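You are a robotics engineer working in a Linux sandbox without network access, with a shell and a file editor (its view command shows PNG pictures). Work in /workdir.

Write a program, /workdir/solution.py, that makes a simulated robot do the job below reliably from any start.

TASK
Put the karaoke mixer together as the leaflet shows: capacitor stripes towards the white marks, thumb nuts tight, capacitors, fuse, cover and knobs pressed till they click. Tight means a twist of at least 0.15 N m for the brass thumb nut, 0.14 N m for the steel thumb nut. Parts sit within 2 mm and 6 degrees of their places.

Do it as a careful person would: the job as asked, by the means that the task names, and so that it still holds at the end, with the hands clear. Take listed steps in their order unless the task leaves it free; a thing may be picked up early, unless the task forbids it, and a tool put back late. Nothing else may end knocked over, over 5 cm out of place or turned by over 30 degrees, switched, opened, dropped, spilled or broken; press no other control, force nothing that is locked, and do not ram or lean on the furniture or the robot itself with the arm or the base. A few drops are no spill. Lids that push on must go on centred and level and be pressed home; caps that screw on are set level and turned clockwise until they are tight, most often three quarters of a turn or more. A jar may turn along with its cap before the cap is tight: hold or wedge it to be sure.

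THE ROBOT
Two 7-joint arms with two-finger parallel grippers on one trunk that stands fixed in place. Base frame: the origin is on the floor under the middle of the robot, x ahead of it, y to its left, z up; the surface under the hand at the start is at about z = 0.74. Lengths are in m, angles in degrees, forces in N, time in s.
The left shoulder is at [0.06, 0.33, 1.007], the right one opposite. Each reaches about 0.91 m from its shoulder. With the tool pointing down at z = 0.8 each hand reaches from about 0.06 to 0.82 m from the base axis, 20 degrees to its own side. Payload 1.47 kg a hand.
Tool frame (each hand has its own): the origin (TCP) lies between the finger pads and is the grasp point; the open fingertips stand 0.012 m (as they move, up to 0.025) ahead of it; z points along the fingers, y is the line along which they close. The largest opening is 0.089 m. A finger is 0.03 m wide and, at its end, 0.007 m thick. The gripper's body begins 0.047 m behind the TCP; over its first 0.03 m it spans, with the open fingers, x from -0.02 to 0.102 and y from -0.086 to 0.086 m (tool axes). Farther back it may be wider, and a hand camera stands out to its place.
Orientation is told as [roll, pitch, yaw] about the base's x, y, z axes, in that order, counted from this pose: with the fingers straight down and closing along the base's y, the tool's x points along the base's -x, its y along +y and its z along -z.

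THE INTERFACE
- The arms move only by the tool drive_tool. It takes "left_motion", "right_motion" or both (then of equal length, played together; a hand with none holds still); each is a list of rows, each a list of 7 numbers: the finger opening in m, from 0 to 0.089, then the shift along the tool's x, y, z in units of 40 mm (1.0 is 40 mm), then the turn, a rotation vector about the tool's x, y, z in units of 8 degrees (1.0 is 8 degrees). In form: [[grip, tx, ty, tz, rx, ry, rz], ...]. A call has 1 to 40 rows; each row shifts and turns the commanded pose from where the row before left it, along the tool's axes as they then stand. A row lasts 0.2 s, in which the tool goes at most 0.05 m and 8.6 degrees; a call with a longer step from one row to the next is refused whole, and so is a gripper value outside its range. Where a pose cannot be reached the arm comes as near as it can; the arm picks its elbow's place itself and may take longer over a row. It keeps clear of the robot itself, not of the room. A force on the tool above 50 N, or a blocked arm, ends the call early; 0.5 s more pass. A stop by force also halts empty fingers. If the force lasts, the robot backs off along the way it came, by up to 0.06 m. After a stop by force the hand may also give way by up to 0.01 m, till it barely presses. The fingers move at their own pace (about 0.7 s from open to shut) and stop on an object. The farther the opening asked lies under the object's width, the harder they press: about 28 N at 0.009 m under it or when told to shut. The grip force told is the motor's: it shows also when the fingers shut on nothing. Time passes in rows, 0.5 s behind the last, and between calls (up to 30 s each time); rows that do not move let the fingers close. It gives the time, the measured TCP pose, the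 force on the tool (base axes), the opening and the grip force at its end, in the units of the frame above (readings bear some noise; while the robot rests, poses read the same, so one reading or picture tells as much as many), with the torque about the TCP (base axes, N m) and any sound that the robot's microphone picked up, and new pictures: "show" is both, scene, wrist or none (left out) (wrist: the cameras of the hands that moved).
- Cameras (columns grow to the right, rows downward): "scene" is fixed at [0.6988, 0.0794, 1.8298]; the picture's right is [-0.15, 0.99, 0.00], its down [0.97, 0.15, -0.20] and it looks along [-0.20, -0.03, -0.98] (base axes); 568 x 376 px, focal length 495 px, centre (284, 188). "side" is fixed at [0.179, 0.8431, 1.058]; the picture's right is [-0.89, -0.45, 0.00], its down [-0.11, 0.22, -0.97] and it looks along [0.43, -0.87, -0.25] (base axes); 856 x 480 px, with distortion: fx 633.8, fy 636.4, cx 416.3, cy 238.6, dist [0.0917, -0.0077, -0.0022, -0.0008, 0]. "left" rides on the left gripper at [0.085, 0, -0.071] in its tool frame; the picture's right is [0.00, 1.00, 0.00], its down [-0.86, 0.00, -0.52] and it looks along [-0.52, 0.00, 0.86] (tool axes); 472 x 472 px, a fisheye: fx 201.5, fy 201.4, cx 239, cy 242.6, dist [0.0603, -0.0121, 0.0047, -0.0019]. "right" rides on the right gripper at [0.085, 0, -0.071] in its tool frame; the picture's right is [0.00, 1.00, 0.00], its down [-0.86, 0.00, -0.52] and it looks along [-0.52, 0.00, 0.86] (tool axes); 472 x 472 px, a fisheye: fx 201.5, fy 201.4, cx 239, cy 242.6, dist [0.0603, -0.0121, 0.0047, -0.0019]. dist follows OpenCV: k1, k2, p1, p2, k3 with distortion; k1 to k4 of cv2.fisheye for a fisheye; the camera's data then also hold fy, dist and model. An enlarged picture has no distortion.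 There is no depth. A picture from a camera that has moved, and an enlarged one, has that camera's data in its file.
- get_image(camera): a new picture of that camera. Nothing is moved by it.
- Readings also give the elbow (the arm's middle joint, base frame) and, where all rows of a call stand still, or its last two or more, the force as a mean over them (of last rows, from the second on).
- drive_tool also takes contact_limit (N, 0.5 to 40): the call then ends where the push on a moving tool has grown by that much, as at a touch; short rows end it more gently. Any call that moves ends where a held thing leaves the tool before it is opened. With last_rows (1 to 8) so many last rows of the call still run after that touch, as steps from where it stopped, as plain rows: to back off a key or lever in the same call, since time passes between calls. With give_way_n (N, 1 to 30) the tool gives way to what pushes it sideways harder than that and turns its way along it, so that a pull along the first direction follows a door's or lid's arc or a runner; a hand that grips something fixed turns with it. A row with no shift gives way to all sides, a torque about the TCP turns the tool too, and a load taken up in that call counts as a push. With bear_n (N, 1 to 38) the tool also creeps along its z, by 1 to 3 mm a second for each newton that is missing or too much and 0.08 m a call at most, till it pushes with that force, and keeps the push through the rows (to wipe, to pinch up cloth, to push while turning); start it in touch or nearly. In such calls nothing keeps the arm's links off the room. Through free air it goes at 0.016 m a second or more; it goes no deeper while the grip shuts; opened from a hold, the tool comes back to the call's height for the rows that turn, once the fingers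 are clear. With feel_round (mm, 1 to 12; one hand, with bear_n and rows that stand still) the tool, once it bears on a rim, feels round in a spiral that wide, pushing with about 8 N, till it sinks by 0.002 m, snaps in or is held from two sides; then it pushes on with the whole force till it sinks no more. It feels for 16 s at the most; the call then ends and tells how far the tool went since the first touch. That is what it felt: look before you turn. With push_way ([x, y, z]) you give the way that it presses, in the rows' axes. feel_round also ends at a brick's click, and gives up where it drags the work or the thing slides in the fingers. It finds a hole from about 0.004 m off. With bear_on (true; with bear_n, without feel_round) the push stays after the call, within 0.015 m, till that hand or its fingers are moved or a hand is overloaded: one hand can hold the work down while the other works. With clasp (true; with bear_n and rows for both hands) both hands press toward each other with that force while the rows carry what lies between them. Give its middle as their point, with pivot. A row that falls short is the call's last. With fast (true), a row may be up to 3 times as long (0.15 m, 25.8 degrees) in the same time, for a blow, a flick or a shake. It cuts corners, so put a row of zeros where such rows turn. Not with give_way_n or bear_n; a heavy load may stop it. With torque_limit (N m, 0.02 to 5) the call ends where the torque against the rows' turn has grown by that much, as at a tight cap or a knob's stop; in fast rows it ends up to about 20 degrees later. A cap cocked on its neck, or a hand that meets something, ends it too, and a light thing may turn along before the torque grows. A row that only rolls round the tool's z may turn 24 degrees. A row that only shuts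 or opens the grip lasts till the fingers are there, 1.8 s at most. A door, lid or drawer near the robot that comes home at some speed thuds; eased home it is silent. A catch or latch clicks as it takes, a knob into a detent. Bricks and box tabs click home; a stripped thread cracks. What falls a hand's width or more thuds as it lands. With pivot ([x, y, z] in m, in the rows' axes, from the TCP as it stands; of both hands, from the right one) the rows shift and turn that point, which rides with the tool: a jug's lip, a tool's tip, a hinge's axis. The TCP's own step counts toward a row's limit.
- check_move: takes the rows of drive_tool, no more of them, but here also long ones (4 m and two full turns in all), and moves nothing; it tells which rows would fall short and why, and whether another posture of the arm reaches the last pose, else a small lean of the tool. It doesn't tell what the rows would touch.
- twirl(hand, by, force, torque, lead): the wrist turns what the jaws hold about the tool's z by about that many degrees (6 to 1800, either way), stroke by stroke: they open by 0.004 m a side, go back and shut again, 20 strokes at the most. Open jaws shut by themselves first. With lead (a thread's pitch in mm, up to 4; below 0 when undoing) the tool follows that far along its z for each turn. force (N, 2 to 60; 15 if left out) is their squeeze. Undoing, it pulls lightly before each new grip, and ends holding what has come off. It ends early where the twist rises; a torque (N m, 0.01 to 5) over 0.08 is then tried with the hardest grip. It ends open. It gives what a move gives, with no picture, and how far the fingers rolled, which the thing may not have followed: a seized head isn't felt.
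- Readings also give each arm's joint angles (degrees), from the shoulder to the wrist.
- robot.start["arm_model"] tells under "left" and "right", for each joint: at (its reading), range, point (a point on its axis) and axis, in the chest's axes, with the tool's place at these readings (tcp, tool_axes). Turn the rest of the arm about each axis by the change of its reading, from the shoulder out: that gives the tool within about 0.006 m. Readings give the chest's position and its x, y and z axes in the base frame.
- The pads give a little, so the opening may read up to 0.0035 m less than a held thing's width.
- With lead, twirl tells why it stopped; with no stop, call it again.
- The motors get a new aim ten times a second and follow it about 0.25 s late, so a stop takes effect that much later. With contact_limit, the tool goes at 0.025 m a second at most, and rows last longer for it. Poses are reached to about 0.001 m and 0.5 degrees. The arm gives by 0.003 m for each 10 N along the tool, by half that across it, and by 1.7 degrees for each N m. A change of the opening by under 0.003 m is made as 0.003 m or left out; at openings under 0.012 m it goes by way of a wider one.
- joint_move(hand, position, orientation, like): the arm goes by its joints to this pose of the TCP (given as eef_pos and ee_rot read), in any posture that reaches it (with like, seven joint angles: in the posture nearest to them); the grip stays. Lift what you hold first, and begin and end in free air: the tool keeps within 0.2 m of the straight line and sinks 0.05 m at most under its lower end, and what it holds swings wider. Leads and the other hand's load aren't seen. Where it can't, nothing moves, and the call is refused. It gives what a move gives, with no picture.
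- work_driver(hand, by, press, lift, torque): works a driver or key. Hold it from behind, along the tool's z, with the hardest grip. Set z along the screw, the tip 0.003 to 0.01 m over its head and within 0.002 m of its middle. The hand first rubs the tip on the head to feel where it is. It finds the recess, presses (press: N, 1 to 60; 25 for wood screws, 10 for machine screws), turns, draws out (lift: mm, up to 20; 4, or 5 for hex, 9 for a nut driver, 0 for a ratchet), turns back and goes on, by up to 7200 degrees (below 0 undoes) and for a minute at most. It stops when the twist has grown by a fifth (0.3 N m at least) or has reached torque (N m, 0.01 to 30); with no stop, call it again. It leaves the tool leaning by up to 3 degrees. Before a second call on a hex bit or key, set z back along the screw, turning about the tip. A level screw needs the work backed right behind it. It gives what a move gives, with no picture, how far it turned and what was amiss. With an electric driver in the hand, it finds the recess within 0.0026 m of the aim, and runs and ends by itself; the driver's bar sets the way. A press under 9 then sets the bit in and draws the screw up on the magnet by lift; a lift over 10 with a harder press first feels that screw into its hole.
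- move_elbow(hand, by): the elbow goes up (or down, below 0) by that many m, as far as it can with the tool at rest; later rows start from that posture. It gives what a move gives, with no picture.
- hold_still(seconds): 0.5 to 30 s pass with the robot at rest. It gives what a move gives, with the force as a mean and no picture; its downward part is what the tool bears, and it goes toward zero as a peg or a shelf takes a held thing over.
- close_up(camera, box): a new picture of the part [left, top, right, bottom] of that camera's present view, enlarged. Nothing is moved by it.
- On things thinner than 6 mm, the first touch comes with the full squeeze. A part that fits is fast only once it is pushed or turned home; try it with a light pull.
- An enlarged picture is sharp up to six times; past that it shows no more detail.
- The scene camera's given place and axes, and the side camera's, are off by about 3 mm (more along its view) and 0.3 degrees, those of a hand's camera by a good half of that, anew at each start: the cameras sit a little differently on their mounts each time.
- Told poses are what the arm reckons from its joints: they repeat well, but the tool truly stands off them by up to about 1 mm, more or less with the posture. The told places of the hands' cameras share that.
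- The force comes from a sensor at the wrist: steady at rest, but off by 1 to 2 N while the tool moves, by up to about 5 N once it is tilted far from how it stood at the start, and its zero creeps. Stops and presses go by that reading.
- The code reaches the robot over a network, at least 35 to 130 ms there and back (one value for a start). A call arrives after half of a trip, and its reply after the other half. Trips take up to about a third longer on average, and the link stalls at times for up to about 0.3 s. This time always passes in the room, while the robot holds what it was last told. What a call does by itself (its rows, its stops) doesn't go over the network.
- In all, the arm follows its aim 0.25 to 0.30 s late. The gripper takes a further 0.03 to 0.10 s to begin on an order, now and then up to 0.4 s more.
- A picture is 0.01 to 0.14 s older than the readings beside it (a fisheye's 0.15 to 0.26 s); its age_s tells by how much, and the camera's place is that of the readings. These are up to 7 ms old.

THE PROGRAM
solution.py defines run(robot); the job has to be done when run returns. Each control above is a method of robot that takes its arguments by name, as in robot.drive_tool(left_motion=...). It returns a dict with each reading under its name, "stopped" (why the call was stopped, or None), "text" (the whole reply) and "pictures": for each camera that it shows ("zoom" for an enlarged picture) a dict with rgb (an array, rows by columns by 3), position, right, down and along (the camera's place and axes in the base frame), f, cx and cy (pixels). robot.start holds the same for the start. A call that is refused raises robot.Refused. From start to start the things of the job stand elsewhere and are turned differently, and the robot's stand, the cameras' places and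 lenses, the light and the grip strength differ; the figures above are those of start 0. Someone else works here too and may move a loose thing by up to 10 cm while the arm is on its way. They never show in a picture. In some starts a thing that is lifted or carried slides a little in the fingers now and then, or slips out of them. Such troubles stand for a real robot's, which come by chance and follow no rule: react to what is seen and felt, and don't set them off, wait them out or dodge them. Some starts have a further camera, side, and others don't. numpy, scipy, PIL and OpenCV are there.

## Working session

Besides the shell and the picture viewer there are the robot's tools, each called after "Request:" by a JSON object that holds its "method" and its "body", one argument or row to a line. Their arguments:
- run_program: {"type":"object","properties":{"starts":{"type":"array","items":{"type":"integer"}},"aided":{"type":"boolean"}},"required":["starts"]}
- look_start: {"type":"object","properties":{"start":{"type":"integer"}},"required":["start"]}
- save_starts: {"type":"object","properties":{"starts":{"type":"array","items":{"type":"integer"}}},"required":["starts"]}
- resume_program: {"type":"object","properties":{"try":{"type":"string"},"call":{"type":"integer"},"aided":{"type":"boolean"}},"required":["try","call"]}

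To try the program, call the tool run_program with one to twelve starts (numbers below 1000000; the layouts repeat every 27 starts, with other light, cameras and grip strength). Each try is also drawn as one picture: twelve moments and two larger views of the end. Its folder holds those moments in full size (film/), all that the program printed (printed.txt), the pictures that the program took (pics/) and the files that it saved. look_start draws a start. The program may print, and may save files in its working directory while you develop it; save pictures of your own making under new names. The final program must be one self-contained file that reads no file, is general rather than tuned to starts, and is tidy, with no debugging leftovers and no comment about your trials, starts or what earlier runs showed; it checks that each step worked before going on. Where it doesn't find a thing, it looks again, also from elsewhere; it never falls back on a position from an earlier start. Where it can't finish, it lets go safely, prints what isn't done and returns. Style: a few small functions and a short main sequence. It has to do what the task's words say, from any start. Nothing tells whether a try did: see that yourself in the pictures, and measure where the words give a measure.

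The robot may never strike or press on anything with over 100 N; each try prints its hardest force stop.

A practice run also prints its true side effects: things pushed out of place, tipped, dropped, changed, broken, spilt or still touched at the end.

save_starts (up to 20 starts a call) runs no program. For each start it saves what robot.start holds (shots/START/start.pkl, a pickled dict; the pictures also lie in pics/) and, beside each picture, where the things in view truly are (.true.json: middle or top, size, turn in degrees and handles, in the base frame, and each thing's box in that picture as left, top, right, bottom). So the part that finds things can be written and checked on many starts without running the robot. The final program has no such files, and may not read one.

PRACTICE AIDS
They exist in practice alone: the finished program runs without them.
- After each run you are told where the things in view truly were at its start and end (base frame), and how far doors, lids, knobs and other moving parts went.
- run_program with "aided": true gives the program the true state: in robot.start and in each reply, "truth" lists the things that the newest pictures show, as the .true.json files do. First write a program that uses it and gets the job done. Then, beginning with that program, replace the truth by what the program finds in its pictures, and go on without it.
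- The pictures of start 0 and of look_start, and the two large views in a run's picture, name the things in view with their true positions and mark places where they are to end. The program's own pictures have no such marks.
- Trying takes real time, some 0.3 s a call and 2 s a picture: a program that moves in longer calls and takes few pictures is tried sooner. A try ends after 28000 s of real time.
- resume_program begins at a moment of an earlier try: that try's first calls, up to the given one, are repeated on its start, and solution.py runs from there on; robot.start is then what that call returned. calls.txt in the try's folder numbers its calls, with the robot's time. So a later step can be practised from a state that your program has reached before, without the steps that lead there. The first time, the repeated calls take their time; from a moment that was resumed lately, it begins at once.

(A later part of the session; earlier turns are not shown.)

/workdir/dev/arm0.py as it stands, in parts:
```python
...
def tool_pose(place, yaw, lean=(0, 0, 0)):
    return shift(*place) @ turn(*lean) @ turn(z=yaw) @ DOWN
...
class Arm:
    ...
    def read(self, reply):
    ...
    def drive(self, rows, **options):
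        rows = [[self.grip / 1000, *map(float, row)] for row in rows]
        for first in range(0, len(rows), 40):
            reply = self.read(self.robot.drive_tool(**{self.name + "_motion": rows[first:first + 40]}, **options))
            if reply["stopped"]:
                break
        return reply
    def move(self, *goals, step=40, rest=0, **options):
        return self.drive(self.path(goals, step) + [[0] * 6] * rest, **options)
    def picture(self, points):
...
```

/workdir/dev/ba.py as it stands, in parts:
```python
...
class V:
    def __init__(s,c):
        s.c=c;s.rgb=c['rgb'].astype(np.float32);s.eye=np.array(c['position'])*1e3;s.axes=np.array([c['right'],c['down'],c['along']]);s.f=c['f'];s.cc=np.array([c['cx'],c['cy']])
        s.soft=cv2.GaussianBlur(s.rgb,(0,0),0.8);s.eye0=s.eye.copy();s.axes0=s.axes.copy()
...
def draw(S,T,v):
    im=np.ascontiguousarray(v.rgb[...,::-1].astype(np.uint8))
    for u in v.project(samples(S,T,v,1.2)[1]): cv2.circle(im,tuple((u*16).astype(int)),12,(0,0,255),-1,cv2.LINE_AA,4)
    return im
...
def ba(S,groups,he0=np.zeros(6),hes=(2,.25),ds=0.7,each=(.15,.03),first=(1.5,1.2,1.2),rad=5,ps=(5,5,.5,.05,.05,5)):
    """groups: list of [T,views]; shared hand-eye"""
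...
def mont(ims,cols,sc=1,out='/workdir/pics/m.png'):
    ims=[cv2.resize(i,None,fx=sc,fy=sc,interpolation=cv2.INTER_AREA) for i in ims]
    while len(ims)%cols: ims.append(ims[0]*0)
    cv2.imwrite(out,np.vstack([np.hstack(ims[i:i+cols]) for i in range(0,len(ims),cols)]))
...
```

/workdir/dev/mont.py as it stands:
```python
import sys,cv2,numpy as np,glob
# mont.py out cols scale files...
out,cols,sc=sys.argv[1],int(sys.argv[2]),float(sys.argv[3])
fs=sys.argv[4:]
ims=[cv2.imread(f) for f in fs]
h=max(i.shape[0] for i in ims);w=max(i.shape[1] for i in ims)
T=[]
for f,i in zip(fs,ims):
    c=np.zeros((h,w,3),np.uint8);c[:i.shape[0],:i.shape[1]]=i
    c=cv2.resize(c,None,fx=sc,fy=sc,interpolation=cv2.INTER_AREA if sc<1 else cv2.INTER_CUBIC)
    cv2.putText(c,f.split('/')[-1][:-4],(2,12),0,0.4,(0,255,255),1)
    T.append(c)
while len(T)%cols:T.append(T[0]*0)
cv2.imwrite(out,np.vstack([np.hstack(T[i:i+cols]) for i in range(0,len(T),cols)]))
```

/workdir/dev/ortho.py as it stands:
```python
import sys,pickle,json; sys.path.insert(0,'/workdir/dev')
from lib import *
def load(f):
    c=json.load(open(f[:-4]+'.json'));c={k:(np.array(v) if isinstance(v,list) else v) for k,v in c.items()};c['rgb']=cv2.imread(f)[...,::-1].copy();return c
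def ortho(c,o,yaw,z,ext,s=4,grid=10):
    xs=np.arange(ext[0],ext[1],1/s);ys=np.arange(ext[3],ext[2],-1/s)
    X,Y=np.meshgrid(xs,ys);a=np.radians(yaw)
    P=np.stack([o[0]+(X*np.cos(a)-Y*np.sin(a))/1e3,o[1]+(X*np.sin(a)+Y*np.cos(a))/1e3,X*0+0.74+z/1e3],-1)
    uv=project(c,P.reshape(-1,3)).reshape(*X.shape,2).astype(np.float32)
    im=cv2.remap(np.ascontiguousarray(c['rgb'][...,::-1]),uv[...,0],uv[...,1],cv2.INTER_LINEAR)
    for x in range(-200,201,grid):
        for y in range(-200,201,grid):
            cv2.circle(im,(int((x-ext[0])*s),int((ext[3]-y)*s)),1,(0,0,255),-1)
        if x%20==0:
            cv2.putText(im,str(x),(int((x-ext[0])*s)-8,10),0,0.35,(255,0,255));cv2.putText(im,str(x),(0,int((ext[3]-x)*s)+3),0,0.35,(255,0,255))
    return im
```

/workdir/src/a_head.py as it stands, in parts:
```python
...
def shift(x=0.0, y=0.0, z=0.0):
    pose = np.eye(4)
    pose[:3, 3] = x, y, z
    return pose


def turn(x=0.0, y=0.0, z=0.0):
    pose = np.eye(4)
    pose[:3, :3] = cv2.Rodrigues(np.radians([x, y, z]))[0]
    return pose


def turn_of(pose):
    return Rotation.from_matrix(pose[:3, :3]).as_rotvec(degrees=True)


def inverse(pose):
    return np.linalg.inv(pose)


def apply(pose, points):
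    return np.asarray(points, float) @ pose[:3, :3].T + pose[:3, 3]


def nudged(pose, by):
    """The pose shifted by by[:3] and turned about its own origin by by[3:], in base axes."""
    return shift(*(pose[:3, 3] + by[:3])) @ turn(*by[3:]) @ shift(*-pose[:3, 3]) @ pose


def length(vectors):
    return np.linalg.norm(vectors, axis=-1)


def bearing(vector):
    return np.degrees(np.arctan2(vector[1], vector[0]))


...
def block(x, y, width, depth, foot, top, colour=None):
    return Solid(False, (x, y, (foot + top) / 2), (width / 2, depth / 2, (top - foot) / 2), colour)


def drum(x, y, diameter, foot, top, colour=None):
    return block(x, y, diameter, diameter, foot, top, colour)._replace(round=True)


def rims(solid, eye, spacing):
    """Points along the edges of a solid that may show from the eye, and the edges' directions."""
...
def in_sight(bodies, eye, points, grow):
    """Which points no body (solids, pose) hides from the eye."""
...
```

View /workdir/pics/m.png

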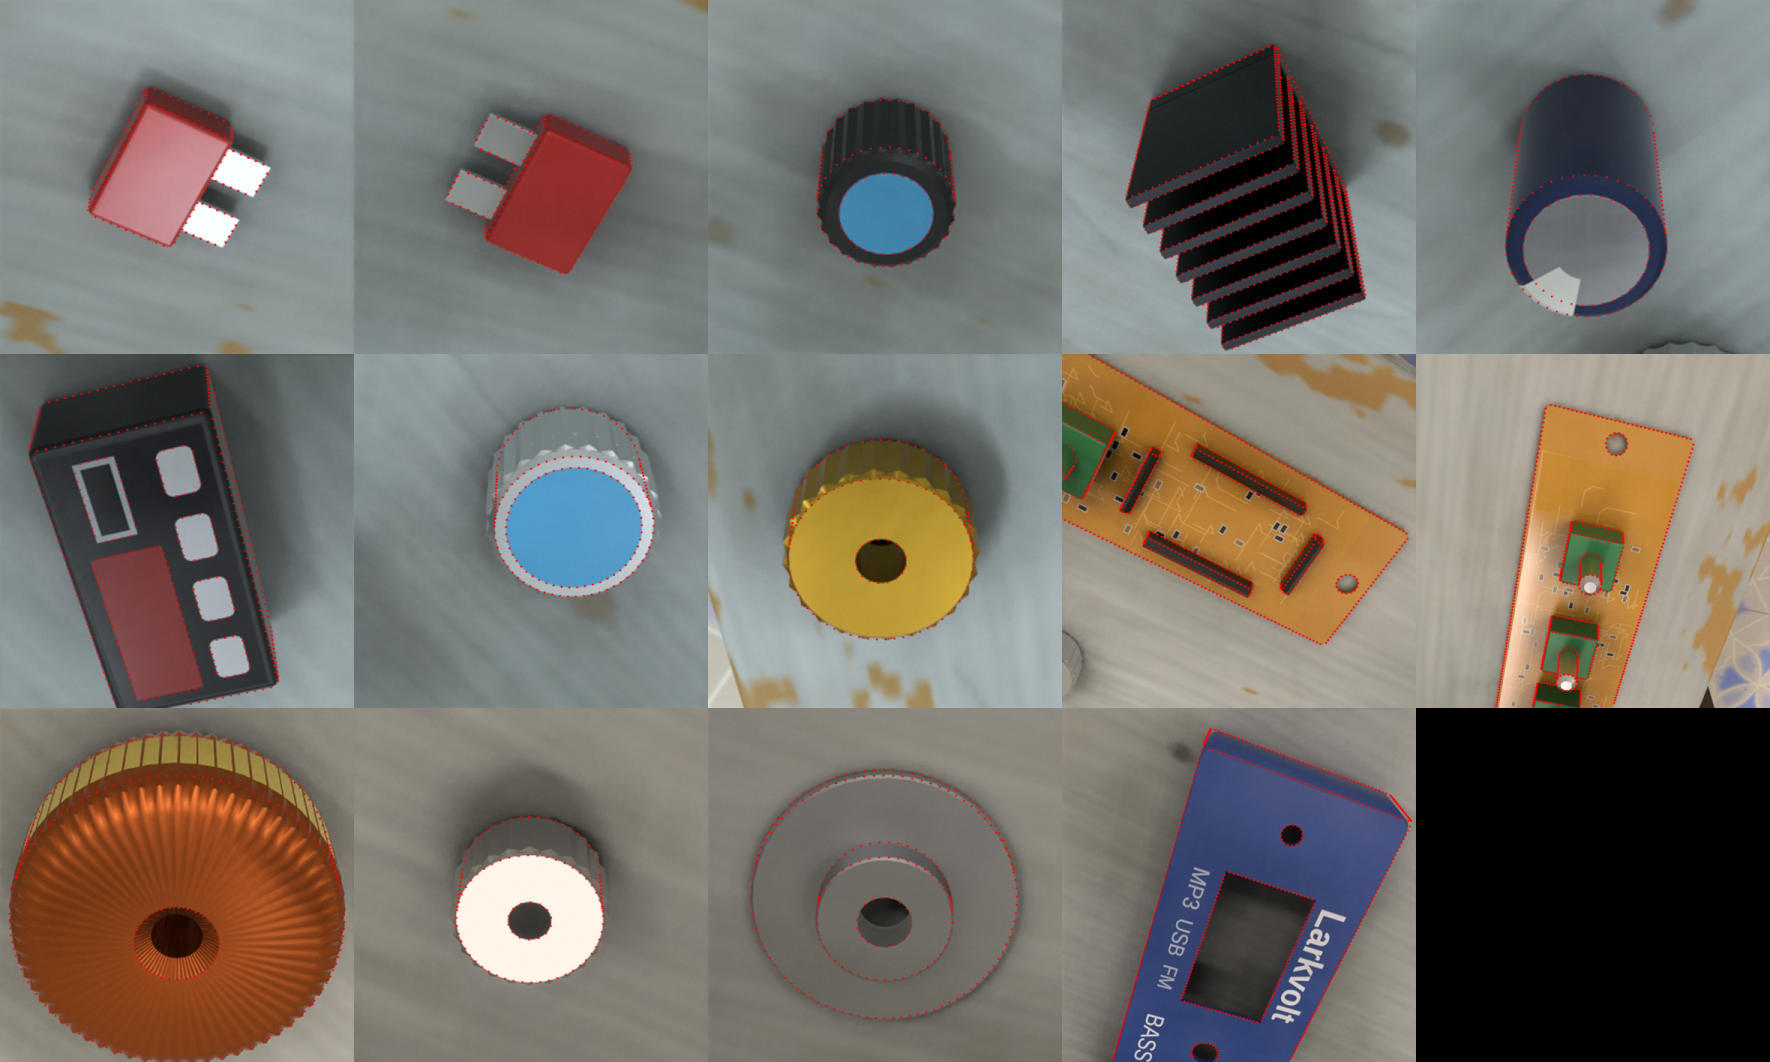

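```bash
cd /workdir/dev; cat > ba4.py <<'E'
from ba import *
D=pickle.load(open('/workdir/dev/D8.pkl','rb'));ims=[]
HE={'right':np.array([0.42,-2.45+1.7,1.55-2.8,-0.06,0.06,0.17]),'left':np.array([1.95,-0.66,-1.06,0.16,-0.36,0.11])}
tip=lambda w:np.interp(w,[0,20,30,50,70,88.8],[24.8,25.6,25.2,23,18.8,12.4])
def fing(w):
    t=tip(w);return [b for s in(-1,1) for b in (block(0,s*(w/2+1),27,2,t-38,t-2),block(0,s*(w/2+4.5),29,5,t-39,t-1),block(0,s*(w/2+9.5),29,5,t-39,t-16))]
for hand in HE:
  for w in(20,50,89):
    ds=[d for d in D if d['tag']=='finger' and d['hand']==hand and abs(d['w']-w)<2];v=[V(d['cam']) for d in ds]
    print(hand,[d['w'] for d in ds])
    S,T,h=ba(fing(ds[0]['w']),[[ds[0]['pose'],v]],HE[hand],(.001,.001),ds=1.5,each=(.002,.001),ps=[.001]*6,rad=0.1)
    if w!=50: ims+=[draw(S,T[0],v[w==89])]
mont(ims,4,0.9)
E
python3 ba4.py | grep -v view | paste - - - - - - - | cut -c1-300
```

```text
right [19.5, 19.5]	  block 1.0? -11.0 28.9? 2.1 -13.1? 24.2?	  block 0.5? -14.7 29.3? 5.2 -12.9? 24.6?	  block -0.3? -19.8 28.9? 4.7 -11.9? 8.1?	  block 0.4? 10.8 28.9? 2.1 -12.8? 23.6?	  block 0.4? 14.5 29.2? 5.3 -13.0? 24.6?	  block -1.0? 19.4 28.5? 5.8 -13.6? 8.7?
right [49.7, 49.7]	  block 1.1? -25.9 29.2 2.2 -15.5? 21.7?	  block 0.9? -29.7 29.4? 5.2 -15.1? 22.0?	  block -0.9? -34.5 28.6? 3.9 -16.5? 6.6?	  block 1.0? 25.8 29.1? 2.3 -15.3? 21.5?	  block 0.9? 29.6? 29.5? 5.1 -14.9? 22.0?	  block -1.0? 34.1? 28.5? 4.4? -16.3? 6.5?
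right [88.9, 88.9]	  block 0.4? -44.5? 29.2 0.0 -27.8? 11.7?	  block 0.9? -49.5? 29.5? 5.0 -25.4? 11.3?	  block -0.3? -54.2? 28.8? 5.0? -26.7? -4.1?	  block 0.8? 44.1? 29.1 0.0 -25.6? 11.2?	  block 0.6? 49.5? 29.3? 5.0 -26.6? 11.7?	  block 0.0? 54.0? 29.0? 5.0? -26.6? -3.6?
left [19.5, 19.5]	  block 0.1? -11.0 28.6? 2.2 -13.2? 23.6?	  block 0.1? -14.6 29.1? 5.1 -13.4? 24.6?	  block 0.1? -19.4 29.1? 4.4 -13.2? 9.6?	  block 0.1? 10.8 29.0? 2.1 -13.5? 23.7?	  block -0.0? 14.4 29.0? 5.2 -13.5? 24.6?	  block -0.5? 19.2 28.7? 5.6 -13.7? 9.3?
left [49.7, 49.7]	  block 0.3? -25.9 29.1 2.4 -15.7? 21.1?	  block 0.4? -29.6? 29.2? 5.0 -15.5? 22.0?	  block -0.5? -34.8? 28.8? 4.3 -16.6? 6.9?	  block 0.2? 25.8 29.3? 2.4 -15.9? 21.1?	  block 0.2? 29.6? 29.1? 5.1 -15.8? 22.0?	  block 0.2? 33.7 29.1? 3.3 -17.5? 8.5?
left [88.9, 88.9]	  block 0.3? -45.1? 28.9 2.1 -26.3? 10.6?	  block 0.4? -49.4? 29.2? 5.0 -25.7? 10.9?	  block 0.4? -54.9? 29.2? 4.5? -26.6? -3.9?	  block 0.6? 45.2? 29.1 2.8 -25.5? 10.3?	  block 0.0? 49.5? 29.0? 5.1 -26.6? 11.1?	  block 0.5? 55.0? 29.2? 4.5? -26.6? -3.9?
```

View /workdir/pics/m.png

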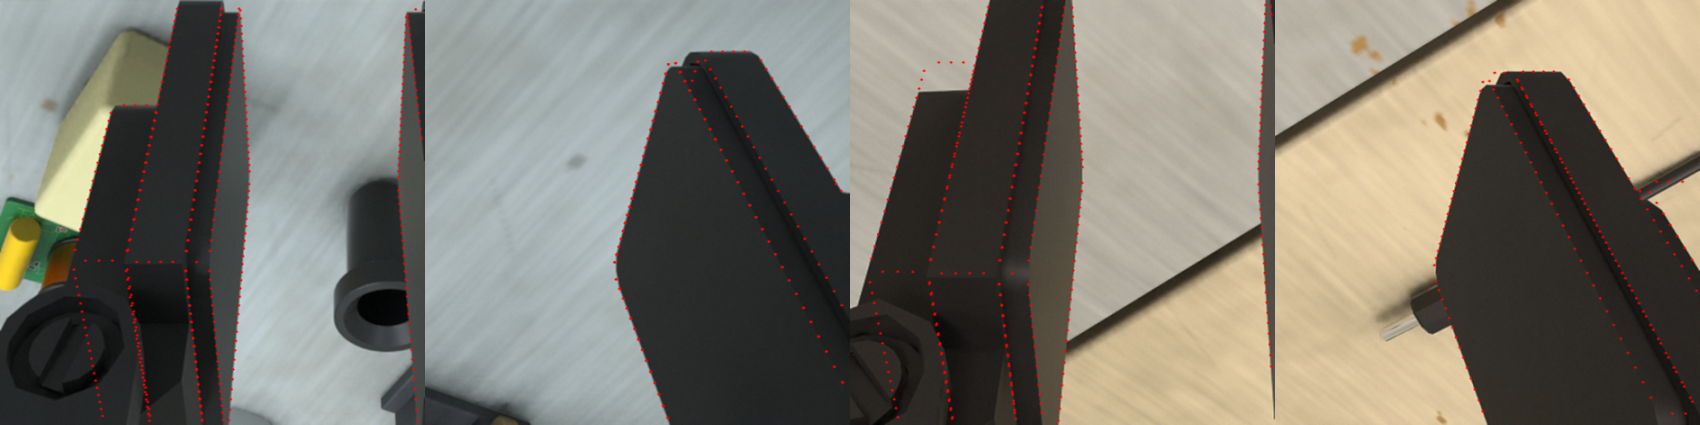

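```bash
cd /workdir; cat > src/b_parts.py <<'E'


# ---------------------------------------------------------------- the kit

@dataclass(eq=False)
class Kind:
    name: str
    solids: list
    symmetry: int                # how many turns about z look alike; 0 for all
    spans: tuple = (None, None)  # width between the fingers when they close along x, along y
    grip: tuple = (0, 0, 0)      # where the fingertips go


POTS = (-20, 8, 36, 69)
CHASSIS = Kind("chassis", [
    block(0, 0, 233.6, 127.6, 3.6, 5.8), block(30, 33, 151, 42.8, 7.8, 9.5, "green"),
    block(82, 33, 18.2, 21.3, 9.5, 9.7, "pale"), block(41, 33, 10, 22.8, 9.6, 19.7, "black"),
    drum(-81, 33, 6, 6, 45.3), drum(-81, 33, 4, 46.6, 46.7),
    *[block(x, 16, 12.2, 7, 9.5, 9.7, "pale") for x in (-26, 8)],
    *[drum(x, 33, 23.9, 9.6, 16.9) for x in (-26, 8)],
    *[block(x, -33, 6, 35.9, 6.1, 15, "black") for x in (-70, 0, 70)],
    *[drum(x, -33, 9, 6.1, 15) for x in (-101, 101)], *[drum(x, -33, 4.9, 15, 43.5) for x in (-101, 101)],
    *[block(82 + x, 33, 2.5, 26.4, 9.6, 14.6, "pale") for x in (-14.7, 14.7)],
    *[block(82, 33 + y, 20.4, 2.5, 9.6, 14.6, "pale") for y in (-18.7, 18.7)]], 1)
TRANSFORMER = Kind("transformer", [drum(0, 0, 47.8, 4.6, 19.7, "orange"), drum(0, 0, 12, 23.8, 23.9)],
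                   0, (48, 48), (0, 0, 5))
DISC = Kind("clamp disc", [drum(0, 0, 35.3, 0, 2, "pale"), drum(0, 0, 17.7, 2, 7, "pale"), drum(0, 0, 7, 7, 7.1)],
            0, (18, 18), (0, 0, 2.4))
BRASS_NUT = Kind("brass nut", [drum(0, 0, 24.4, 0, 11, "brass"), drum(0, 0, 6.6, 11, 11.1)], 0, (25, 25), (0, 0, 1.5))
STEEL_NUT = Kind("steel nut", [drum(0, 0, 19.2, 0, 11, "pale"), drum(0, 0, 5.7, 11, 11.1)], 0, (20, 20), (0, 0, 1.5))
CAPACITOR = Kind("capacitor", [drum(0, 0, 18, 0.3, 31.2, "navy"), drum(0, 0, 14, 31.9, 32, "pale")],
                 1, (18, 18), (0, 0, 14))
FUSE = Kind("fuse", [block(0, 0, 5.4, 18.8, 7, 20, "red"), *[block(0, y, 0.8, 5.2, 0, 7) for y in (-4.6, 4.6)]],
            2, (5.6, 19), (0, 0, 9))
HEAT_SINK = Kind("heat sink", [block(0, 0, 25.9, 33.9, 0.3, 3, "black"),
                               *[block(0, y, 25.8, 1.8, 3, 36, "black") for y in np.linspace(-16, 16, 7)]],
                 2, (26, 34), (0, 0, 14))
BOARD = Kind("tone board", [
    block(0, 0, 213.9, 42, 1.5, 2, "tan"), *[drum(x, 0, 6, 2, 2.1) for x in (-101, 101)],
    *[block(x, 0, 15.6, 15.7, 2.2, 13, "green") for x in POTS], *[drum(x, 0, 6, 13, 27.7) for x in POTS],
    *[block(-62, y, 31.5, 2.6, 2, 6.6, "black") for y in (-13.8, 13.8)],
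    *[block(-62 + x, 0, 2.6, 17.5, 2, 6.6, "black") for x in (-23.8, 23.8)]], 1, (None, 16), (8, 0, 3))
RADIO = Kind("radio module", [
    block(0, 0, 43.4, 23.6, 0.3, 16.7, "black"), block(-6.9, 3.6, 23.7, 9.7, 17, 17.1, "red"),
    block(13.1, 4.1, 11.5, 5.5, 17, 17.1), *[block(x, -6, 6.6, 4.7, 17, 17.1, "pale") for x in (-14.7, -4.9, 4.9, 14.7)]],
    1, (None, 24), (0, 0, 6.5))
FACE_PLATE = Kind("face plate", [
    block(0, 0, 229.6, 57.5, 0, 26.8, "blue"), block(-62, 0, 47, 27, 26.9, 27),
    *[drum(x, 0, 8.9, 26.9, 27) for x in POTS], *[drum(x, 0, 5.7, 26.9, 27) for x in (-101, 101)]],
    1, (None, 58), (0, 0, 10))
KNOB = Kind("black knob", [drum(0, 0, 17.5, 0.4, 14.5, "black"), drum(0, 0, 12, 15.9, 16, "cyan")], 0, (17, 17), (0, 0, 3))
BIG_KNOB = Kind("silver knob", [drum(0, 0, 25.3, 0.4, 14.5, "pale"), drum(0, 0, 19.9, 15.9, 16, "cyan")],
                0, (25, 25), (0, 0, 3))
COVER = Kind("cover", [block(0, 0, 229.5, 57.7, 0, 47.7, "black"),
                       *[block(side * x, 0, 2.9, 33.8, 47.9, 48) for side in (-1, 1) for x in range(60, 101, 8)]],
             2, (None, 58), (0, 0, 31))
E
cat > src/c_vision.py <<'E'


# ---------------------------------------------------------------- seeing

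def camera_pose(picture):
    pose = shift(*np.multiply(picture["position"], 1000))
    pose[:3, :3] = Rotation.from_matrix(np.c_[picture["right"], picture["down"], picture["along"]]).as_matrix()
    return pose


class View:
    """An enlarged picture, the camera's pose and the bodies that block its sight."""

    def __init__(self, picture, correction, blockers):
        self.rgb = cv2.GaussianBlur(picture["rgb"].astype(np.float32), (0, 0), 0.8)
        self.pose = camera_pose(picture) @ correction
        self.eye = self.pose[:3, 3]
        self.focal, self.centre = picture["f"], np.array([picture["cx"], picture["cy"]])
        self.blockers = blockers

    def project(self, points):
        seen = (points - self.eye) @ self.pose[:3, :3]
        return (seen[..., :2] / np.maximum(seen[..., 2:], 1) * self.focal + self.centre).astype(np.float32)

    def sample(self, image, points):
        return cv2.remap(image, self.project(points), None, cv2.INTER_LINEAR, borderMode=cv2.BORDER_REPLICATE)

    def pixel_size(self, point):
        return max((point - self.eye) @ self.pose[:3, 2], 50) / self.focal

    def shows(self, points):
        pixels = self.project(points)
        shown = (pixels > 3).all(1) & (pixels < np.subtract(self.rgb.shape[1::-1], 4)).all(1)
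        shown[shown] = in_sight(self.blockers, self.eye, points[shown], 1.0)
        return shown

    def edges(self, solids, pose, spacing):
        """The edge points of a body that this view shows, and their directions, in the body's frame."""
        eye = apply(inverse(pose), self.eye)
        points, ways = map(np.vstack, zip(*[rims(solid, eye, spacing) for solid in solids]))
        shown = self.shows(apply(pose, points))
        shown[shown] = in_sight([(solids, np.eye(4))], eye, points[shown], -0.1)
        return points[shown], ways[shown]

    def nearest_edges(self, points, ways, reach):
        """For each edge point: the direction across it, how far off the picture's edge is, and how plain."""
        across = np.cross(points - self.eye, ways)
        across /= length(across)[:, None] + 1e-9
        pixel = self.pixel_size(points.mean(0))
        reach = max(reach, 2 * pixel)
        offsets = np.arange(-reach - pixel, reach + 1.1 * pixel, pixel / 2)
        lines = points[:, None] + offsets[:, None] * across[:, None]
        profile = np.mean([self.sample(self.rgb, lines + k * pixel * ways[:, None]) for k in (-1.5, 0, 1.5)], 0)
        slope = length(profile[:, 2:] - profile[:, :-2])
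        before, here, after = slope[:, :-2], slope[:, 1:-1], slope[:, 2:]
        peaks = here * ((here > before) & (here >= after))
        best = np.arange(len(points)), (peaks * np.exp(-(offsets[2:-2] / reach) ** 2)).argmax(1)
        between = np.clip((after - before)[best] / (abs(2 * here - before - after)[best] + 1e-6), -1, 1)
        return across, offsets[2:-2][best[1]] + between * pixel / 4, np.clip((peaks[best] - 2) / 8, 0, 1)


def fit(solids, guess, views, slack, reaches=(2, 1.5, 1, 1, 0.7, 0.7, 0.5)):
    """Draws a body onto the edges in the views; gives its pose and the share of its edges that were found."""
    spacing = np.clip(max(solids[0].half) / 20, 0.6, 1.5)
    outlines = [(view, *view.edges(solids, guess, spacing)) for view in views]
    outlines = [outline for outline in outlines if len(outline[1]) > 10]
    pose, moved, found = guess, np.zeros(6), [[0.0]]
    for reach in reaches:
        rows, wanted, found = [np.diag(1 / np.array(slack))], [-moved / slack], [[0.0]]
        for view, points, ways in outlines:
            points = apply(pose, points)
            across, gap, plain = view.nearest_edges(points, ways @ pose[:3, :3].T, reach)
            pixel = view.pixel_size(points.mean(0))
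            weight = np.sqrt(plain / (1 + (gap / max(0.4 * reach, 0.6 * pixel)) ** 2)) / (0.3 + pixel)
            rows.append(weight[:, None] * np.c_[across, np.radians(np.cross(points - pose[:3, 3], across))])
            wanted.append(weight * gap)
            found.append(plain * (abs(gap) < 0.3 + pixel))
        moved += np.linalg.lstsq(np.vstack(rows), np.concatenate(wanted), rcond=None)[0]
        pose = nudged(guess, moved)
    return pose, np.concatenate(found).mean()
E
cat > dev/t1.py <<'E'
import pickle,time
for f in('src/a_head','src/b_parts','src/c_vision','dev/arm0'): exec(open(f'/workdir/{f}.py').read())
np.set_printoptions(precision=2,suppress=True,linewidth=170)
tip=lambda w:np.interp(w,[0,20,30,50,70,88.8],[24.8,25.6,25.2,23,18.8,12.4])
def fingers(w):
    t=tip(w);return [b for s in(-1,1) for b in (block(0,s*(w/2+1.1),29,2.2,t-39,t-1.7),block(0,s*(w/2+4.75),29.4,5.1,t-38.5,t-0.9),block(0,s*(w/2+9.6),29,4.6,t-38.5,t-17.5))]
def hand(w): return fingers(w)+[block(0,s*(w/2+32),37,62,-60,tip(w)-34) for s in(-1,1)]+[block(0,0,40,110,-150,-47)]
def look(a,P,extra=()):
    r=a.picture(P);a.truth=r.get('truth');return View(r['pictures']['zoom'],a.corr,[(hand(a.width),a.pose),*extra])
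def calib(a):
    a.corr=np.eye(4);vs=[look(a,apply(a.pose,STAR*24+[0,s*a.width/2,5])) for s in(-1,1)]
    for v in vs:v.blockers=[]
    T,q=fit(fingers(a.width),a.pose,vs,[3,3,3,.2,.2,.2],(5,4,3,2,1.5,1,1,.7,.7,.5))
    cam=vs[0].pose;a.corr=inverse(cam)@a.pose@inverse(T)@cam;print(a.name,'calib',a.corr[:3,3],turn_of(a.corr),round(q,2))
def corners(S): return np.vstack([np.array(s.middle)+CUBE*s.half for s in S])
def say(tag,a):
    r=a.reply;ls=[l for l in r['text'].split('\n') if not l.startswith(('time','left','right','chest'))]
    print('  ',tag,'t',r['time_s'],a.pose[:3,3],'w',a.width.__round__(1),'F',a.force,'M',r[a.name+'_moment'],r[a.name+'_finger_force'],'|'.join(ls)[:330])
def settle(a,g):
    for i in range(5):
        a.move(g,rest=1);e=a.pose[:3,3]-g[:3,3]
        if length(e[:2])<0.3:break
    print('   settle',i,e,turn_of(a.pose@inverse(g)))
def flat(T): return shift(*T[:3,3])@turn(z=bearing(T[:,0]))
def offset(S,d): return [s._replace(middle=tuple(np.add(s.middle,d))) for s in S]
def pick(a,K,T,yaw,axis=1):
    w=K.spans[axis];a.grip=min(89,w+14)
    G=tool_pose(np.add(K.grip,[0,0,tip(w)]),yaw)
    a.move(shift(z=60-K.grip[2])@T@G,rest=2)
    T,q=fit(K.solids,T,[look(a,apply(T,corners(K.solids)*1.15))],[3,3,.1,.01,.01,2 if K.symmetry and K is not CAPACITOR else .01],(3,2,1.5,1,1,.7,.5))
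    print(K.name,'at',T[:3,3],round(q,2))
    a.move(T@G,contact_limit=8);settle(a,T@G)
    a.grip=max(0,w-10);a.drive([[0]*6]);say('closed',a);H=inverse(a.pose)@T
    a.move(shift(z=60)@a.pose);return H
def align(a,K,H,W,seat,hover,yaw=0):
    a.move(shift(z=60-seat[2])@W['C']@shift(*seat)@turn(z=yaw)@inverse(H),W['C']@shift(*seat[:2],hover+3)@turn(z=yaw)@inverse(H),rest=2)
    P=a.pose@H;v=look(a,np.vstack([apply(P,corners(K.solids)),apply(W['C'],seat+STAR*20)]));v2=look(a,apply(W['C'],corners(CHASSIS.solids[:1])*.8))
    P2,q=fit(K.solids,P,[v],[2,2,.1 if len(K.solids)<8 else 1,.2,.2,2 if K.symmetry and K is not CAPACITOR else .01]);H=inverse(a.pose)@P2
    print('   held',P2[:3,3]-P[:3,3],turn_of(P2@inverse(P)),round(q,2),'H',H[:3,3])
    for u in(v,v2):u.blockers.append((K.solids,P2))
    C,q=fit(W['S'],W['C'],[v,v2],[3,3,1,.3,.3,2],(3,2,1.5,1,1,.7,.5));print('   chassis',C[:3,3],turn_of(C@inverse(flat(C))),round(bearing(C[:,0]),2),round(q,2))
    Sd=flat(C@shift(*seat));W['C']=Sd@shift(*-np.array(seat))
    g=Sd@turn(z=yaw)@inverse(H);settle(a,shift(z=hover-seat[2])@g);return g
def rel(tag,a,g): say(tag+' %s'%(a.pose[:3,3]-g[:3,3]),a)
def insert(a,g,force):
    a.move(shift(z=-2)@g,contact_limit=5);rel('down',a,g)
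    a.drive([[0]*6]*8,bear_n=force);rel('bear',a,g)
def leave(a,K,W,seat,extra=8):
    a.grip=a.width+extra;a.drive([[0]*6]);a.move(shift(z=840-a.pose[2,3])@a.pose,rest=2)
    P=W['C']@shift(*seat);v=look(a,apply(P,corners(K.solids)*1.1+0));v2=look(a,apply(W['C'],corners(CHASSIS.solids[:1])*.8))
    C,q=fit(W['S']+offset(K.solids,seat),W['C'],[v,v2],[3,3,1,.3,.3,2]);P=C@shift(*seat);v.blockers.append((W['S'],C))
    P2,q=fit(K.solids,P,[v],[1,1,1,1,1,1]);print('   placed',(inverse(P)@P2)[:3,3],turn_of(inverse(P)@P2),round(q,2))
    W['S']=W['S']+offset(K.solids,seat)
Pz=lambda x,y,a:shift(x,y,740)@turn(z=a)
E
cat > solution.py <<'E'
exec(open('/workdir/dev/t1.py').read())
def run(robot):
    L,R=Arm(robot,'left'),Arm(robot,'right');calib(L);calib(R)
    R.move(tool_pose([380,-380,1000],-40))
    W=dict(C=Pz(537,3,-88.6),S=CHASSIS.solids);a=L
    for K,T,seat in((TRANSFORMER,Pz(460,196,0),(-81,33,6)),(DISC,Pz(732,359,0),(-81,33,30))):
        H=pick(a,K,T,30);g=align(a,K,H,W,seat,49,70);insert(a,g,8);leave(a,K,W,seat)
    K=BRASS_NUT;seat=(-81,33,37)
    H=pick(a,K,Pz(742,273,0),30);g=align(a,K,H,W,seat,49,70);insert(a,g,4)
    for i in range(3):
        a.read(robot.twirl(hand='left',by=720,force=15,torque=0.22,lead=1.0));rel('twirl',a,g)
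        look(a,apply(W['C'],seat+STAR*40))
    leave(a,K,W,seat)
E
```

```text
(no output)
```

Request:
{"method": "run_program", "body": {
  "starts": [0],
  "aided": true
}}

```text
start 0: the program ran to its end; ended at 219 s after 69 calls; force stops 0; side effects: none; picture: runs/009_start0/film.png
truly, at the start (base frame, m): mixer chassis middle [0.537, 0.003, 0.764], turned -89.0 degrees; ring transformer middle [0.46, 0.196, 0.752], turned 7.0 degrees; clamp disc middle [0.732, 0.359, 0.743], turned 162.0 degrees; black heat sink middle [0.459, -0.221, 0.758], turned 151.0 degrees; brown tone board middle [0.584, 0.315, 0.754], turned -2.0 degrees; radio module middle [0.428, -0.036, 0.748], turned 115.0 degrees; blue face plate middle [0.66, 0.12, 0.753], turned -90.0 degrees; brass thumb nut middle [0.742, 0.273, 0.745], turned 149.0 degrees; blue capacitor middle [0.546, -0.268, 0.756], turned -174.0 degrees; blue capacitor middle [0.484, -0.382, 0.756], turned 118.0 degrees; red fuse middle [0.453, -0.164, 0.743], turned 178.0 degrees; steel thumb nut middle [0.603, 0.251, 0.745], turned 81.0 degrees; steel thumb nut middle [0.582, 0.422, 0.745], turned -164.0 degrees; black knob middle [0.542, -0.44, 0.748], turned -32.0 degrees; black knob middle [0.587, -0.153, 0.748], turned -158.0 degrees; black knob middle [0.549, -0.223, 0.748], turned -90.0 degrees
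truly, at the end (base frame, m): mixer chassis middle [0.537, 0.003, 0.764], turned -88.0 degrees; ring transformer middle [0.548, 0.215, 0.752], turned 3.0 degrees; clamp disc middle [0.567, 0.085, 0.751], turned 143.0 degrees; black heat sink middle [0.459, -0.221, 0.758], turned 151.0 degrees; brown tone board middle [0.584, 0.315, 0.754], turned -2.0 degrees; radio module middle [0.428, -0.036, 0.748], turned 115.0 degrees; blue face plate middle [0.66, 0.12, 0.753], turned -90.0 degrees; brass thumb nut middle [0.567, 0.085, 0.783], turned 130.0 degrees; blue capacitor middle [0.546, -0.268, 0.756], turned -174.0 degrees; blue capacitor middle [0.484, -0.382, 0.756], turned 118.0 degrees; red fuse middle [0.453, -0.164, 0.743], turned 178.0 degrees; steel thumb nut middle [0.603, 0.251, 0.745], turned 81.0 degrees; steel thumb nut middle [0.582, 0.422, 0.745], turned -164.0 degrees; black knob middle [0.542, -0.44, 0.748], turned -32.0 degrees; black knob middle [0.587, -0.153, 0.748], turned -158.0 degrees; black knob middle [0.549, -0.223, 0.748], turned -90.0 degrees
0.18  0.18] [0.22 0.01 0.1 ]
   closed t 9.9 [459.3 195.2 768.4] w 38.0 F [ 0.  -0.1 -0.1] M [0.02, 0.01, 0.0] 0.1 
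   held [-1.15  1.02 -0.01] [-0.01  0.03  0.  ] 0.26 H [ 0.71  1.18 28.42]
   chassis [537.34   2.72 740.63] [-0.   -0.02  0.  ] -88.86 0.89
   settle 2 [ 0.1   0.09 -0.06] [-0.15  0.21  0.26]
   down [ 0.3  -0.01 -2.46] t 18.4 [569.9  83.2 772.6] w 38.0 F [-0.1 -0.2  0.2] M [0.03, 0.0, 0.01] 0.1 
   bear [ 1.   -0.41 -3.66] t 20.6 [570.6  82.8 771.4] w 38.4 F [-3.9  0.3  9. ] M [0.15, 0.13, 0.05] 0.9 
   placed [-0.69 -0.21  0.03] [ 0.12 -0.07 -0.01] 0.09
clamp disc at [733.13 359.18 740.02] 0.9
   settle 0 [-0.13  0.22  0.66] [-0.3  -0.29 -0.  ]
   closed t 31.3 [733.  359.2 768.7] w 17.9 F [ 0.  -0.3  0.1] M [0.04, 0.0, 0.0] 24.9 
   held [-0.06  0.17  0.02] [ 0.01 -0.07  0.  ] 0.88 H [-0.13  0.25 28.65]
   chassis [537.6    2.99 740.68] [-0.09 -0.05  0.  ] -88.73 0.81
   settle 0 [-0.05  0.05 -0.34] [-0.09 -0.09  0.03]
   down [-0.45  0.45 -1.04] t 37.9 [568.3  85.1 798.2] w 17.9 F [ 0.4 -0.8  0.1] M [0.03, 0.01, 0.01] 25.0 
   bear [  0.45   0.25 -23.64] t 40.1 [569.2  84.9 775.6] w 17.9 F [-2.7  0.9  7. ] M [0.03, 0.04, 0.01] 24.8 
   placed [-0.54  0.32 -0.23] [-0.22 -0.03 -0.  ] 0.14
brass nut at [741.89 273.2  740.02] 0.87
   settle 4 [ 0.21 -0.6   0.18] [ 0.33  0.42 -0.2 ]
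   closed t 55.0 [742.2 272.6 767.1] w 23.7 F [ 0.1 -0.2 -0.2] M [0.04, 0.01, 0.0] 22.7 
   held [ 0.81 -0.02  0.  ] [-0.01  0.07 -0.  ] 0.96 H [-0.93  0.26 27.08]
   chassis [537.58   2.96 740.73] [-0.12 -0.02  0.  ] -88.74 0.76
   settle 4 [-0.23  0.31 -0.05] [-0.26 -0.19  0.14]
   down [0.27 0.41 5.85] t 64.9 [568.3  84.5 810.5] w 22.8 F [-0.3 -0.6  0.8] M [0.1, 0.0, 0.01] 21.0 stopped in row 1 (left hand): the force on the tool changed by as much as was asked; the commanded pose now lies on the row's line, as far along as the tool got
   bear [0.27 0.41 5.85] t 67.1 [568.3  84.5 810.5] w 22.8 F [-0.7 -0.2  2.6] M [0.11, 0.04, 0.01] 20.9 
   twirl [-0.43 -0.49  5.45] t 114.3 [567.6  83.6 810.1] w 35.2 F [0.  0.  0.3] M [0.01, 0.01, 0.01] 0.0 fingers rolled: 720.0|strokes: 5
   twirl [-0.73 -0.49  3.95] t 161.4 [567.3  83.6 808.6] w 35.2 F [ 0.1 -0.4  0.2] M [0.06, 0.03, 0.02] 0.1 fingers rolled: 720.0|strokes: 5
   twirl [0.17 0.21 4.35] t 217.1 [568.2  84.3 809. ] w 35.2 F [ 0.1 -0.6  0.2] M [0.1, 0.03, 0.01] 0.1 fingers rolled: 676.0|strokes: 6|stopped: the twist at the wrist rose to the torque asked for
   placed [ 0.24 -0.1   0.62] [ 0.76 -0.83 -0.04] 0.95
```

```bash
cd /workdir; head -4 runs/009_start0/printed.txt; ls -la --time-style=full-iso runs/009_start0 | head -8; python3 dev/mont.py pics/m.png 5 0.7 $(ls runs/009_start0/pics/*zoom*.png | sed -n '5p;10,12p;15,18p;20,21p')
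python3 - <<'E'
s=open('/workdir/dev/t1.py').read()
s=s.replace("""    T,q=fit(K.solids,T,[look(a,apply(T,corners(K.solids)*1.15))],""","""    v=look(a,apply(T,corners(K.solids)*1.15))
    c=[t for t in a.robot.get_image(camera='scene')['truth'] if t['name'].split()[-1]==K.name.split()[-1] and(K.name[0] in 'rfthc' or t['name'][:2]==K.name[:2])]
    if c:
        t=min(c,key=lambda t:length(np.array(t['centre'][:2])*1e3-T[:2,3]));xy=np.array(t['centre'][:2])*1e3
        if length(xy-T[:2,3])>5: print('MOVED',K.name,xy);return pick(a,K,Pz(*xy,t['yaw'] if K.symmetry else 0),yaw,axis)
    T,q=fit(K.solids,T,[v],""")
s+='''
import sys
sys.stdout=open('log.txt','w',buffering=1)
'''
open('/workdir/dev/t1.py','w').write(s)
E
cat > solution.py <<'E'
exec(open('/workdir/dev/t1.py').read())
def run(robot):
    L,R=Arm(robot,'left'),Arm(robot,'right');calib(L);calib(R);t0=time.time()
    park=lambda a:a.move(tool_pose([380,380*a.sense,950],40*a.sense))
    W=dict(C=Pz(537,3,-88.6),S=CHASSIS.solids)
    def do(a,K,T,gy,seat,hover,force,yaw=0,axis=1):
        H=pick(a,K,T,gy,axis);g=align(a,K,H,W,seat,hover,yaw);insert(a,g,force)
        if K is STEEL_NUT:
            for i in range(3):
                a.read(robot.twirl(hand=a.name,by=1080,force=15,torque=0.22,lead=1.0));rel('twirl',a,g)
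                if 'twist' in a.reply['text']:break
        leave(a,K,W,seat);print('real',time.time()-t0)
    park(R);do(L,TRANSFORMER,Pz(460,196,0),30,(-81,33,6),49,8,70);park(L)
    do(R,CAPACITOR,Pz(484,-382,118),45,(-26,33,9.6),19,25)
    do(R,HEAT_SINK,Pz(459,-221,151),0,(82,33,9.6),18,8);park(R)
    do(L,BOARD,Pz(584,315,-2),180,(0,-33,15),47,8);park(L)
    do(R,RADIO,Pz(428,-36,115),180,(-62,-33,17),25,8);park(R)
    do(L,FACE_PLATE,Pz(660,120,-90),180,(0,-33,6),22,8)
    do(L,STEEL_NUT,Pz(603,251,0),30,(-101,-33,33),47,4,80);park(L)
    do(R,KNOB,Pz(587,-153,0),-30,(-20,-33,34),47,25,90)
    do(R,COVER,Pz(667.5,-161.7,-89.4),0,(0,33,6),20,30)
E
```

```text
left calib [-0.84  3.54 -1.76] [0.09 0.01 0.15] 0.6
right calib [-0.27  1.75  0.2 ] [ 0.07 -0.1   0.03] 0.59
transformer at [459.49 195.38 740.  ] 0.05
   settle 0 [-0.19 -0.18  0.18] [0.22 0.01 0.1 ]
total 1656
drwxr-xr-x 4 agent agent    4096 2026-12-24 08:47:33.114170418 +0000 .
drwxr-xr-x 9 agent agent    4096 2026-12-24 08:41:47.610155845 +0000 ..
-rw-r--r-- 1 agent agent    1381 1970-01-01 00:00:00.000000000 +0000 calls.txt
drwxr-xr-x 2 agent agent    4096 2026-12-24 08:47:33.082170416 +0000 film
-rw-r--r-- 1 agent agent 1663652 1970-01-01 00:00:00.000000000 +0000 film.png
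drwxr-xr-x 2 agent agent    4096 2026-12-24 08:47:11.180082332 +0000 pics
-rw-r--r-- 1 agent agent    2672 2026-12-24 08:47:11.286169497 +0000 printed.txt
```

View /workdir/pics/m.png

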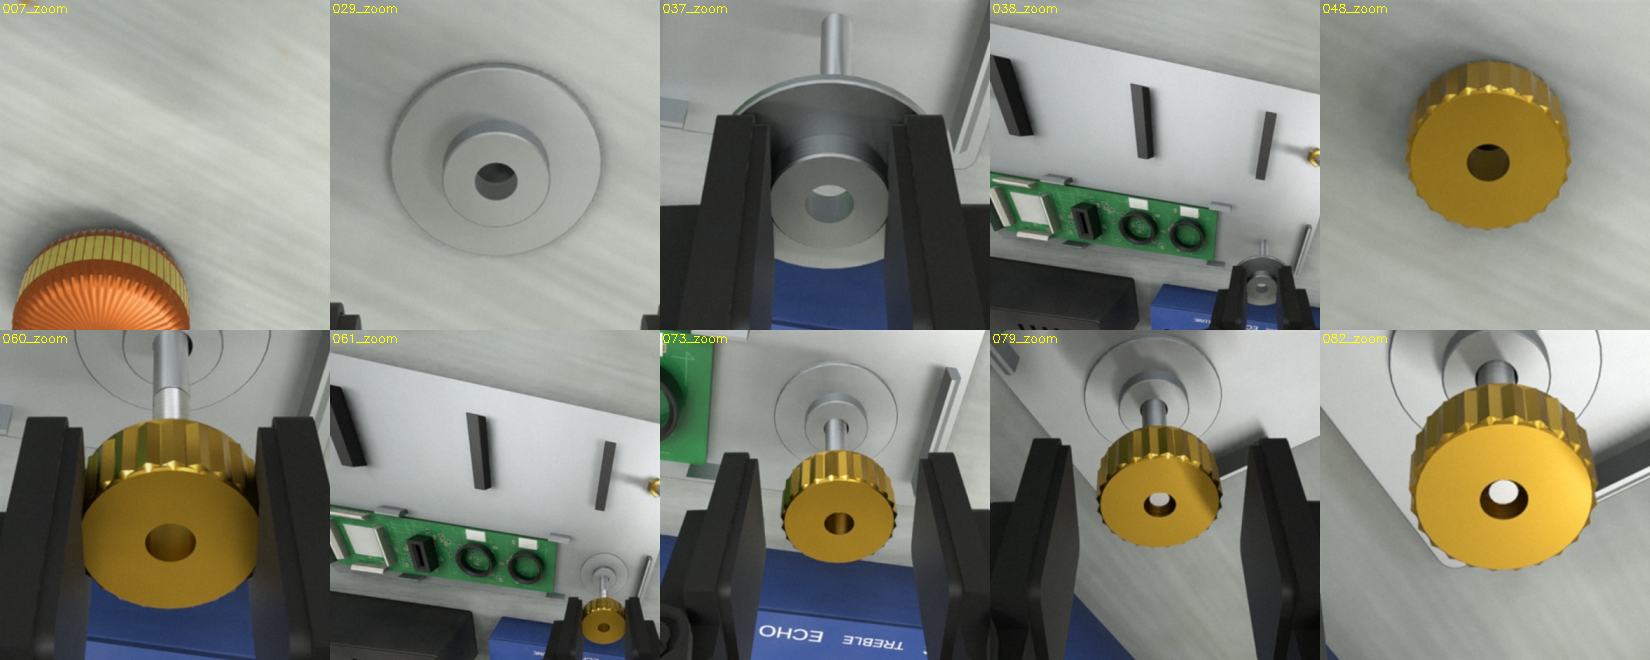

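Request:
{"method": "run_program", "body": {
  "starts": [0,27],
  "aided": true
}}

```text
start 0: the program ran to its end; ended at 403 s after 214 calls; force stops 0; side effects: none; picture: runs/010_start0/film.png
truly, at the start (base frame, m): mixer chassis middle [0.537, 0.003, 0.764], turned -89.0 degrees; ring transformer middle [0.46, 0.196, 0.752], turned 7.0 degrees; clamp disc middle [0.732, 0.359, 0.743], turned 162.0 degrees; black heat sink middle [0.459, -0.221, 0.758], turned 151.0 degrees; brown tone board middle [0.584, 0.315, 0.754], turned -2.0 degrees; radio module middle [0.428, -0.036, 0.748], turned 115.0 degrees; blue face plate middle [0.66, 0.12, 0.753], turned -90.0 degrees; brass thumb nut middle [0.742, 0.273, 0.745], turned 149.0 degrees; blue capacitor middle [0.546, -0.268, 0.756], turned -174.0 degrees; blue capacitor middle [0.484, -0.382, 0.756], turned 118.0 degrees; red fuse middle [0.453, -0.164, 0.743], turned 178.0 degrees; steel thumb nut middle [0.603, 0.251, 0.745], turned 81.0 degrees; steel thumb nut middle [0.582, 0.422, 0.745], turned -164.0 degrees; black knob middle [0.542, -0.44, 0.748], turned -32.0 degrees; black knob middle [0.587, -0.153, 0.748], turned -158.0 degrees; black knob middle [0.549, -0.223, 0.748], turned -90.0 degrees
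truly, at the end (base frame, m): mixer chassis middle [0.537, 0.002, 0.764], turned -88.0 degrees; ring transformer middle [0.567, 0.084, 0.759], turned -11.0 degrees; clamp disc middle [0.732, 0.359, 0.743], turned 162.0 degrees; black heat sink middle [0.573, -0.078, 0.769], turned -88.0 degrees; brown tone board middle [0.504, 0.002, 0.771], turned -88.0 degrees; radio module middle [0.502, 0.064, 0.766], turned -88.0 degrees; blue face plate middle [0.504, 0.001, 0.76], turned -88.0 degrees; brass thumb nut middle [0.742, 0.273, 0.745], turned 149.0 degrees; blue capacitor middle [0.546, -0.268, 0.756], turned -174.0 degrees; blue capacitor middle [0.569, 0.029, 0.767], turned -88.0 degrees; red fuse middle [0.453, -0.164, 0.743], turned 178.0 degrees; steel thumb nut middle [0.501, 0.103, 0.779], turned 55.0 degrees; steel thumb nut middle [0.582, 0.422, 0.745], turned -164.0 degrees; black knob middle [0.542, -0.44, 0.748], turned -32.0 degrees; black knob middle [0.503, 0.022, 0.783], turned -150.0 degrees; black knob middle [0.549, -0.223, 0.748], turned -90.0 degrees

start 27: the program ran to its end; ended at 322 s after 231 calls; force stops 3, the hardest at 54 N; side effects: none; picture: runs/010_start27/film.png
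truly, at the start (base frame, m): mixer chassis middle [0.537, 0.003, 0.764], turned -89.0 degrees; ring transformer middle [0.46, 0.196, 0.752], turned 7.0 degrees; clamp disc middle [0.732, 0.359, 0.743], turned 162.0 degrees; black heat sink middle [0.459, -0.221, 0.758], turned 151.0 degrees; brown tone board middle [0.584, 0.315, 0.754], turned -2.0 degrees; radio module middle [0.428, -0.036, 0.748], turned 115.0 degrees; blue face plate middle [0.66, 0.12, 0.753], turned -90.0 degrees; brass thumb nut middle [0.742, 0.273, 0.745], turned 149.0 degrees; blue capacitor middle [0.546, -0.268, 0.756], turned -174.0 degrees; blue capacitor middle [0.484, -0.382, 0.756], turned 118.0 degrees; red fuse middle [0.453, -0.164, 0.743], turned 178.0 degrees; steel thumb nut middle [0.603, 0.251, 0.745], turned 81.0 degrees; steel thumb nut middle [0.582, 0.422, 0.745], turned -164.0 degrees; black knob middle [0.542, -0.44, 0.748], turned -32.0 degrees; black knob middle [0.587, -0.153, 0.748], turned -158.0 degrees; black knob middle [0.549, -0.223, 0.748], turned -90.0 degrees
truly, at the end (base frame, m): mixer chassis middle [0.537, 0.003, 0.764], turned -89.0 degrees; ring transformer middle [0.568, 0.085, 0.759], turned 18.0 degrees; clamp disc middle [0.732, 0.359, 0.743], turned 162.0 degrees; black heat sink middle [0.572, -0.079, 0.769], turned -89.0 degrees; brown tone board middle [0.535, -0.003, 0.77], turned -89.0 degrees; radio module middle [0.549, 0.043, 0.767], turned -91.0 degrees; blue face plate middle [0.505, 0.0, 0.774], turned -89.0 degrees; brass thumb nut middle [0.742, 0.273, 0.745], turned 149.0 degrees; blue capacitor middle [0.546, -0.268, 0.756], turned -174.0 degrees; blue capacitor middle [0.572, 0.03, 0.768], turned -89.0 degrees; red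 fuse middle [0.453, -0.164, 0.743], turned 178.0 degrees; steel thumb nut middle [0.502, 0.186, 0.745], turned 14.0 degrees; steel thumb nut middle [0.582, 0.422, 0.745], turned -164.0 degrees; black knob middle [0.542, -0.44, 0.748], turned -32.0 degrees; black knob middle [0.557, 0.023, 0.784], turned -85.0 degrees; black knob middle [0.549, -0.223, 0.748], turned -90.0 degrees
```

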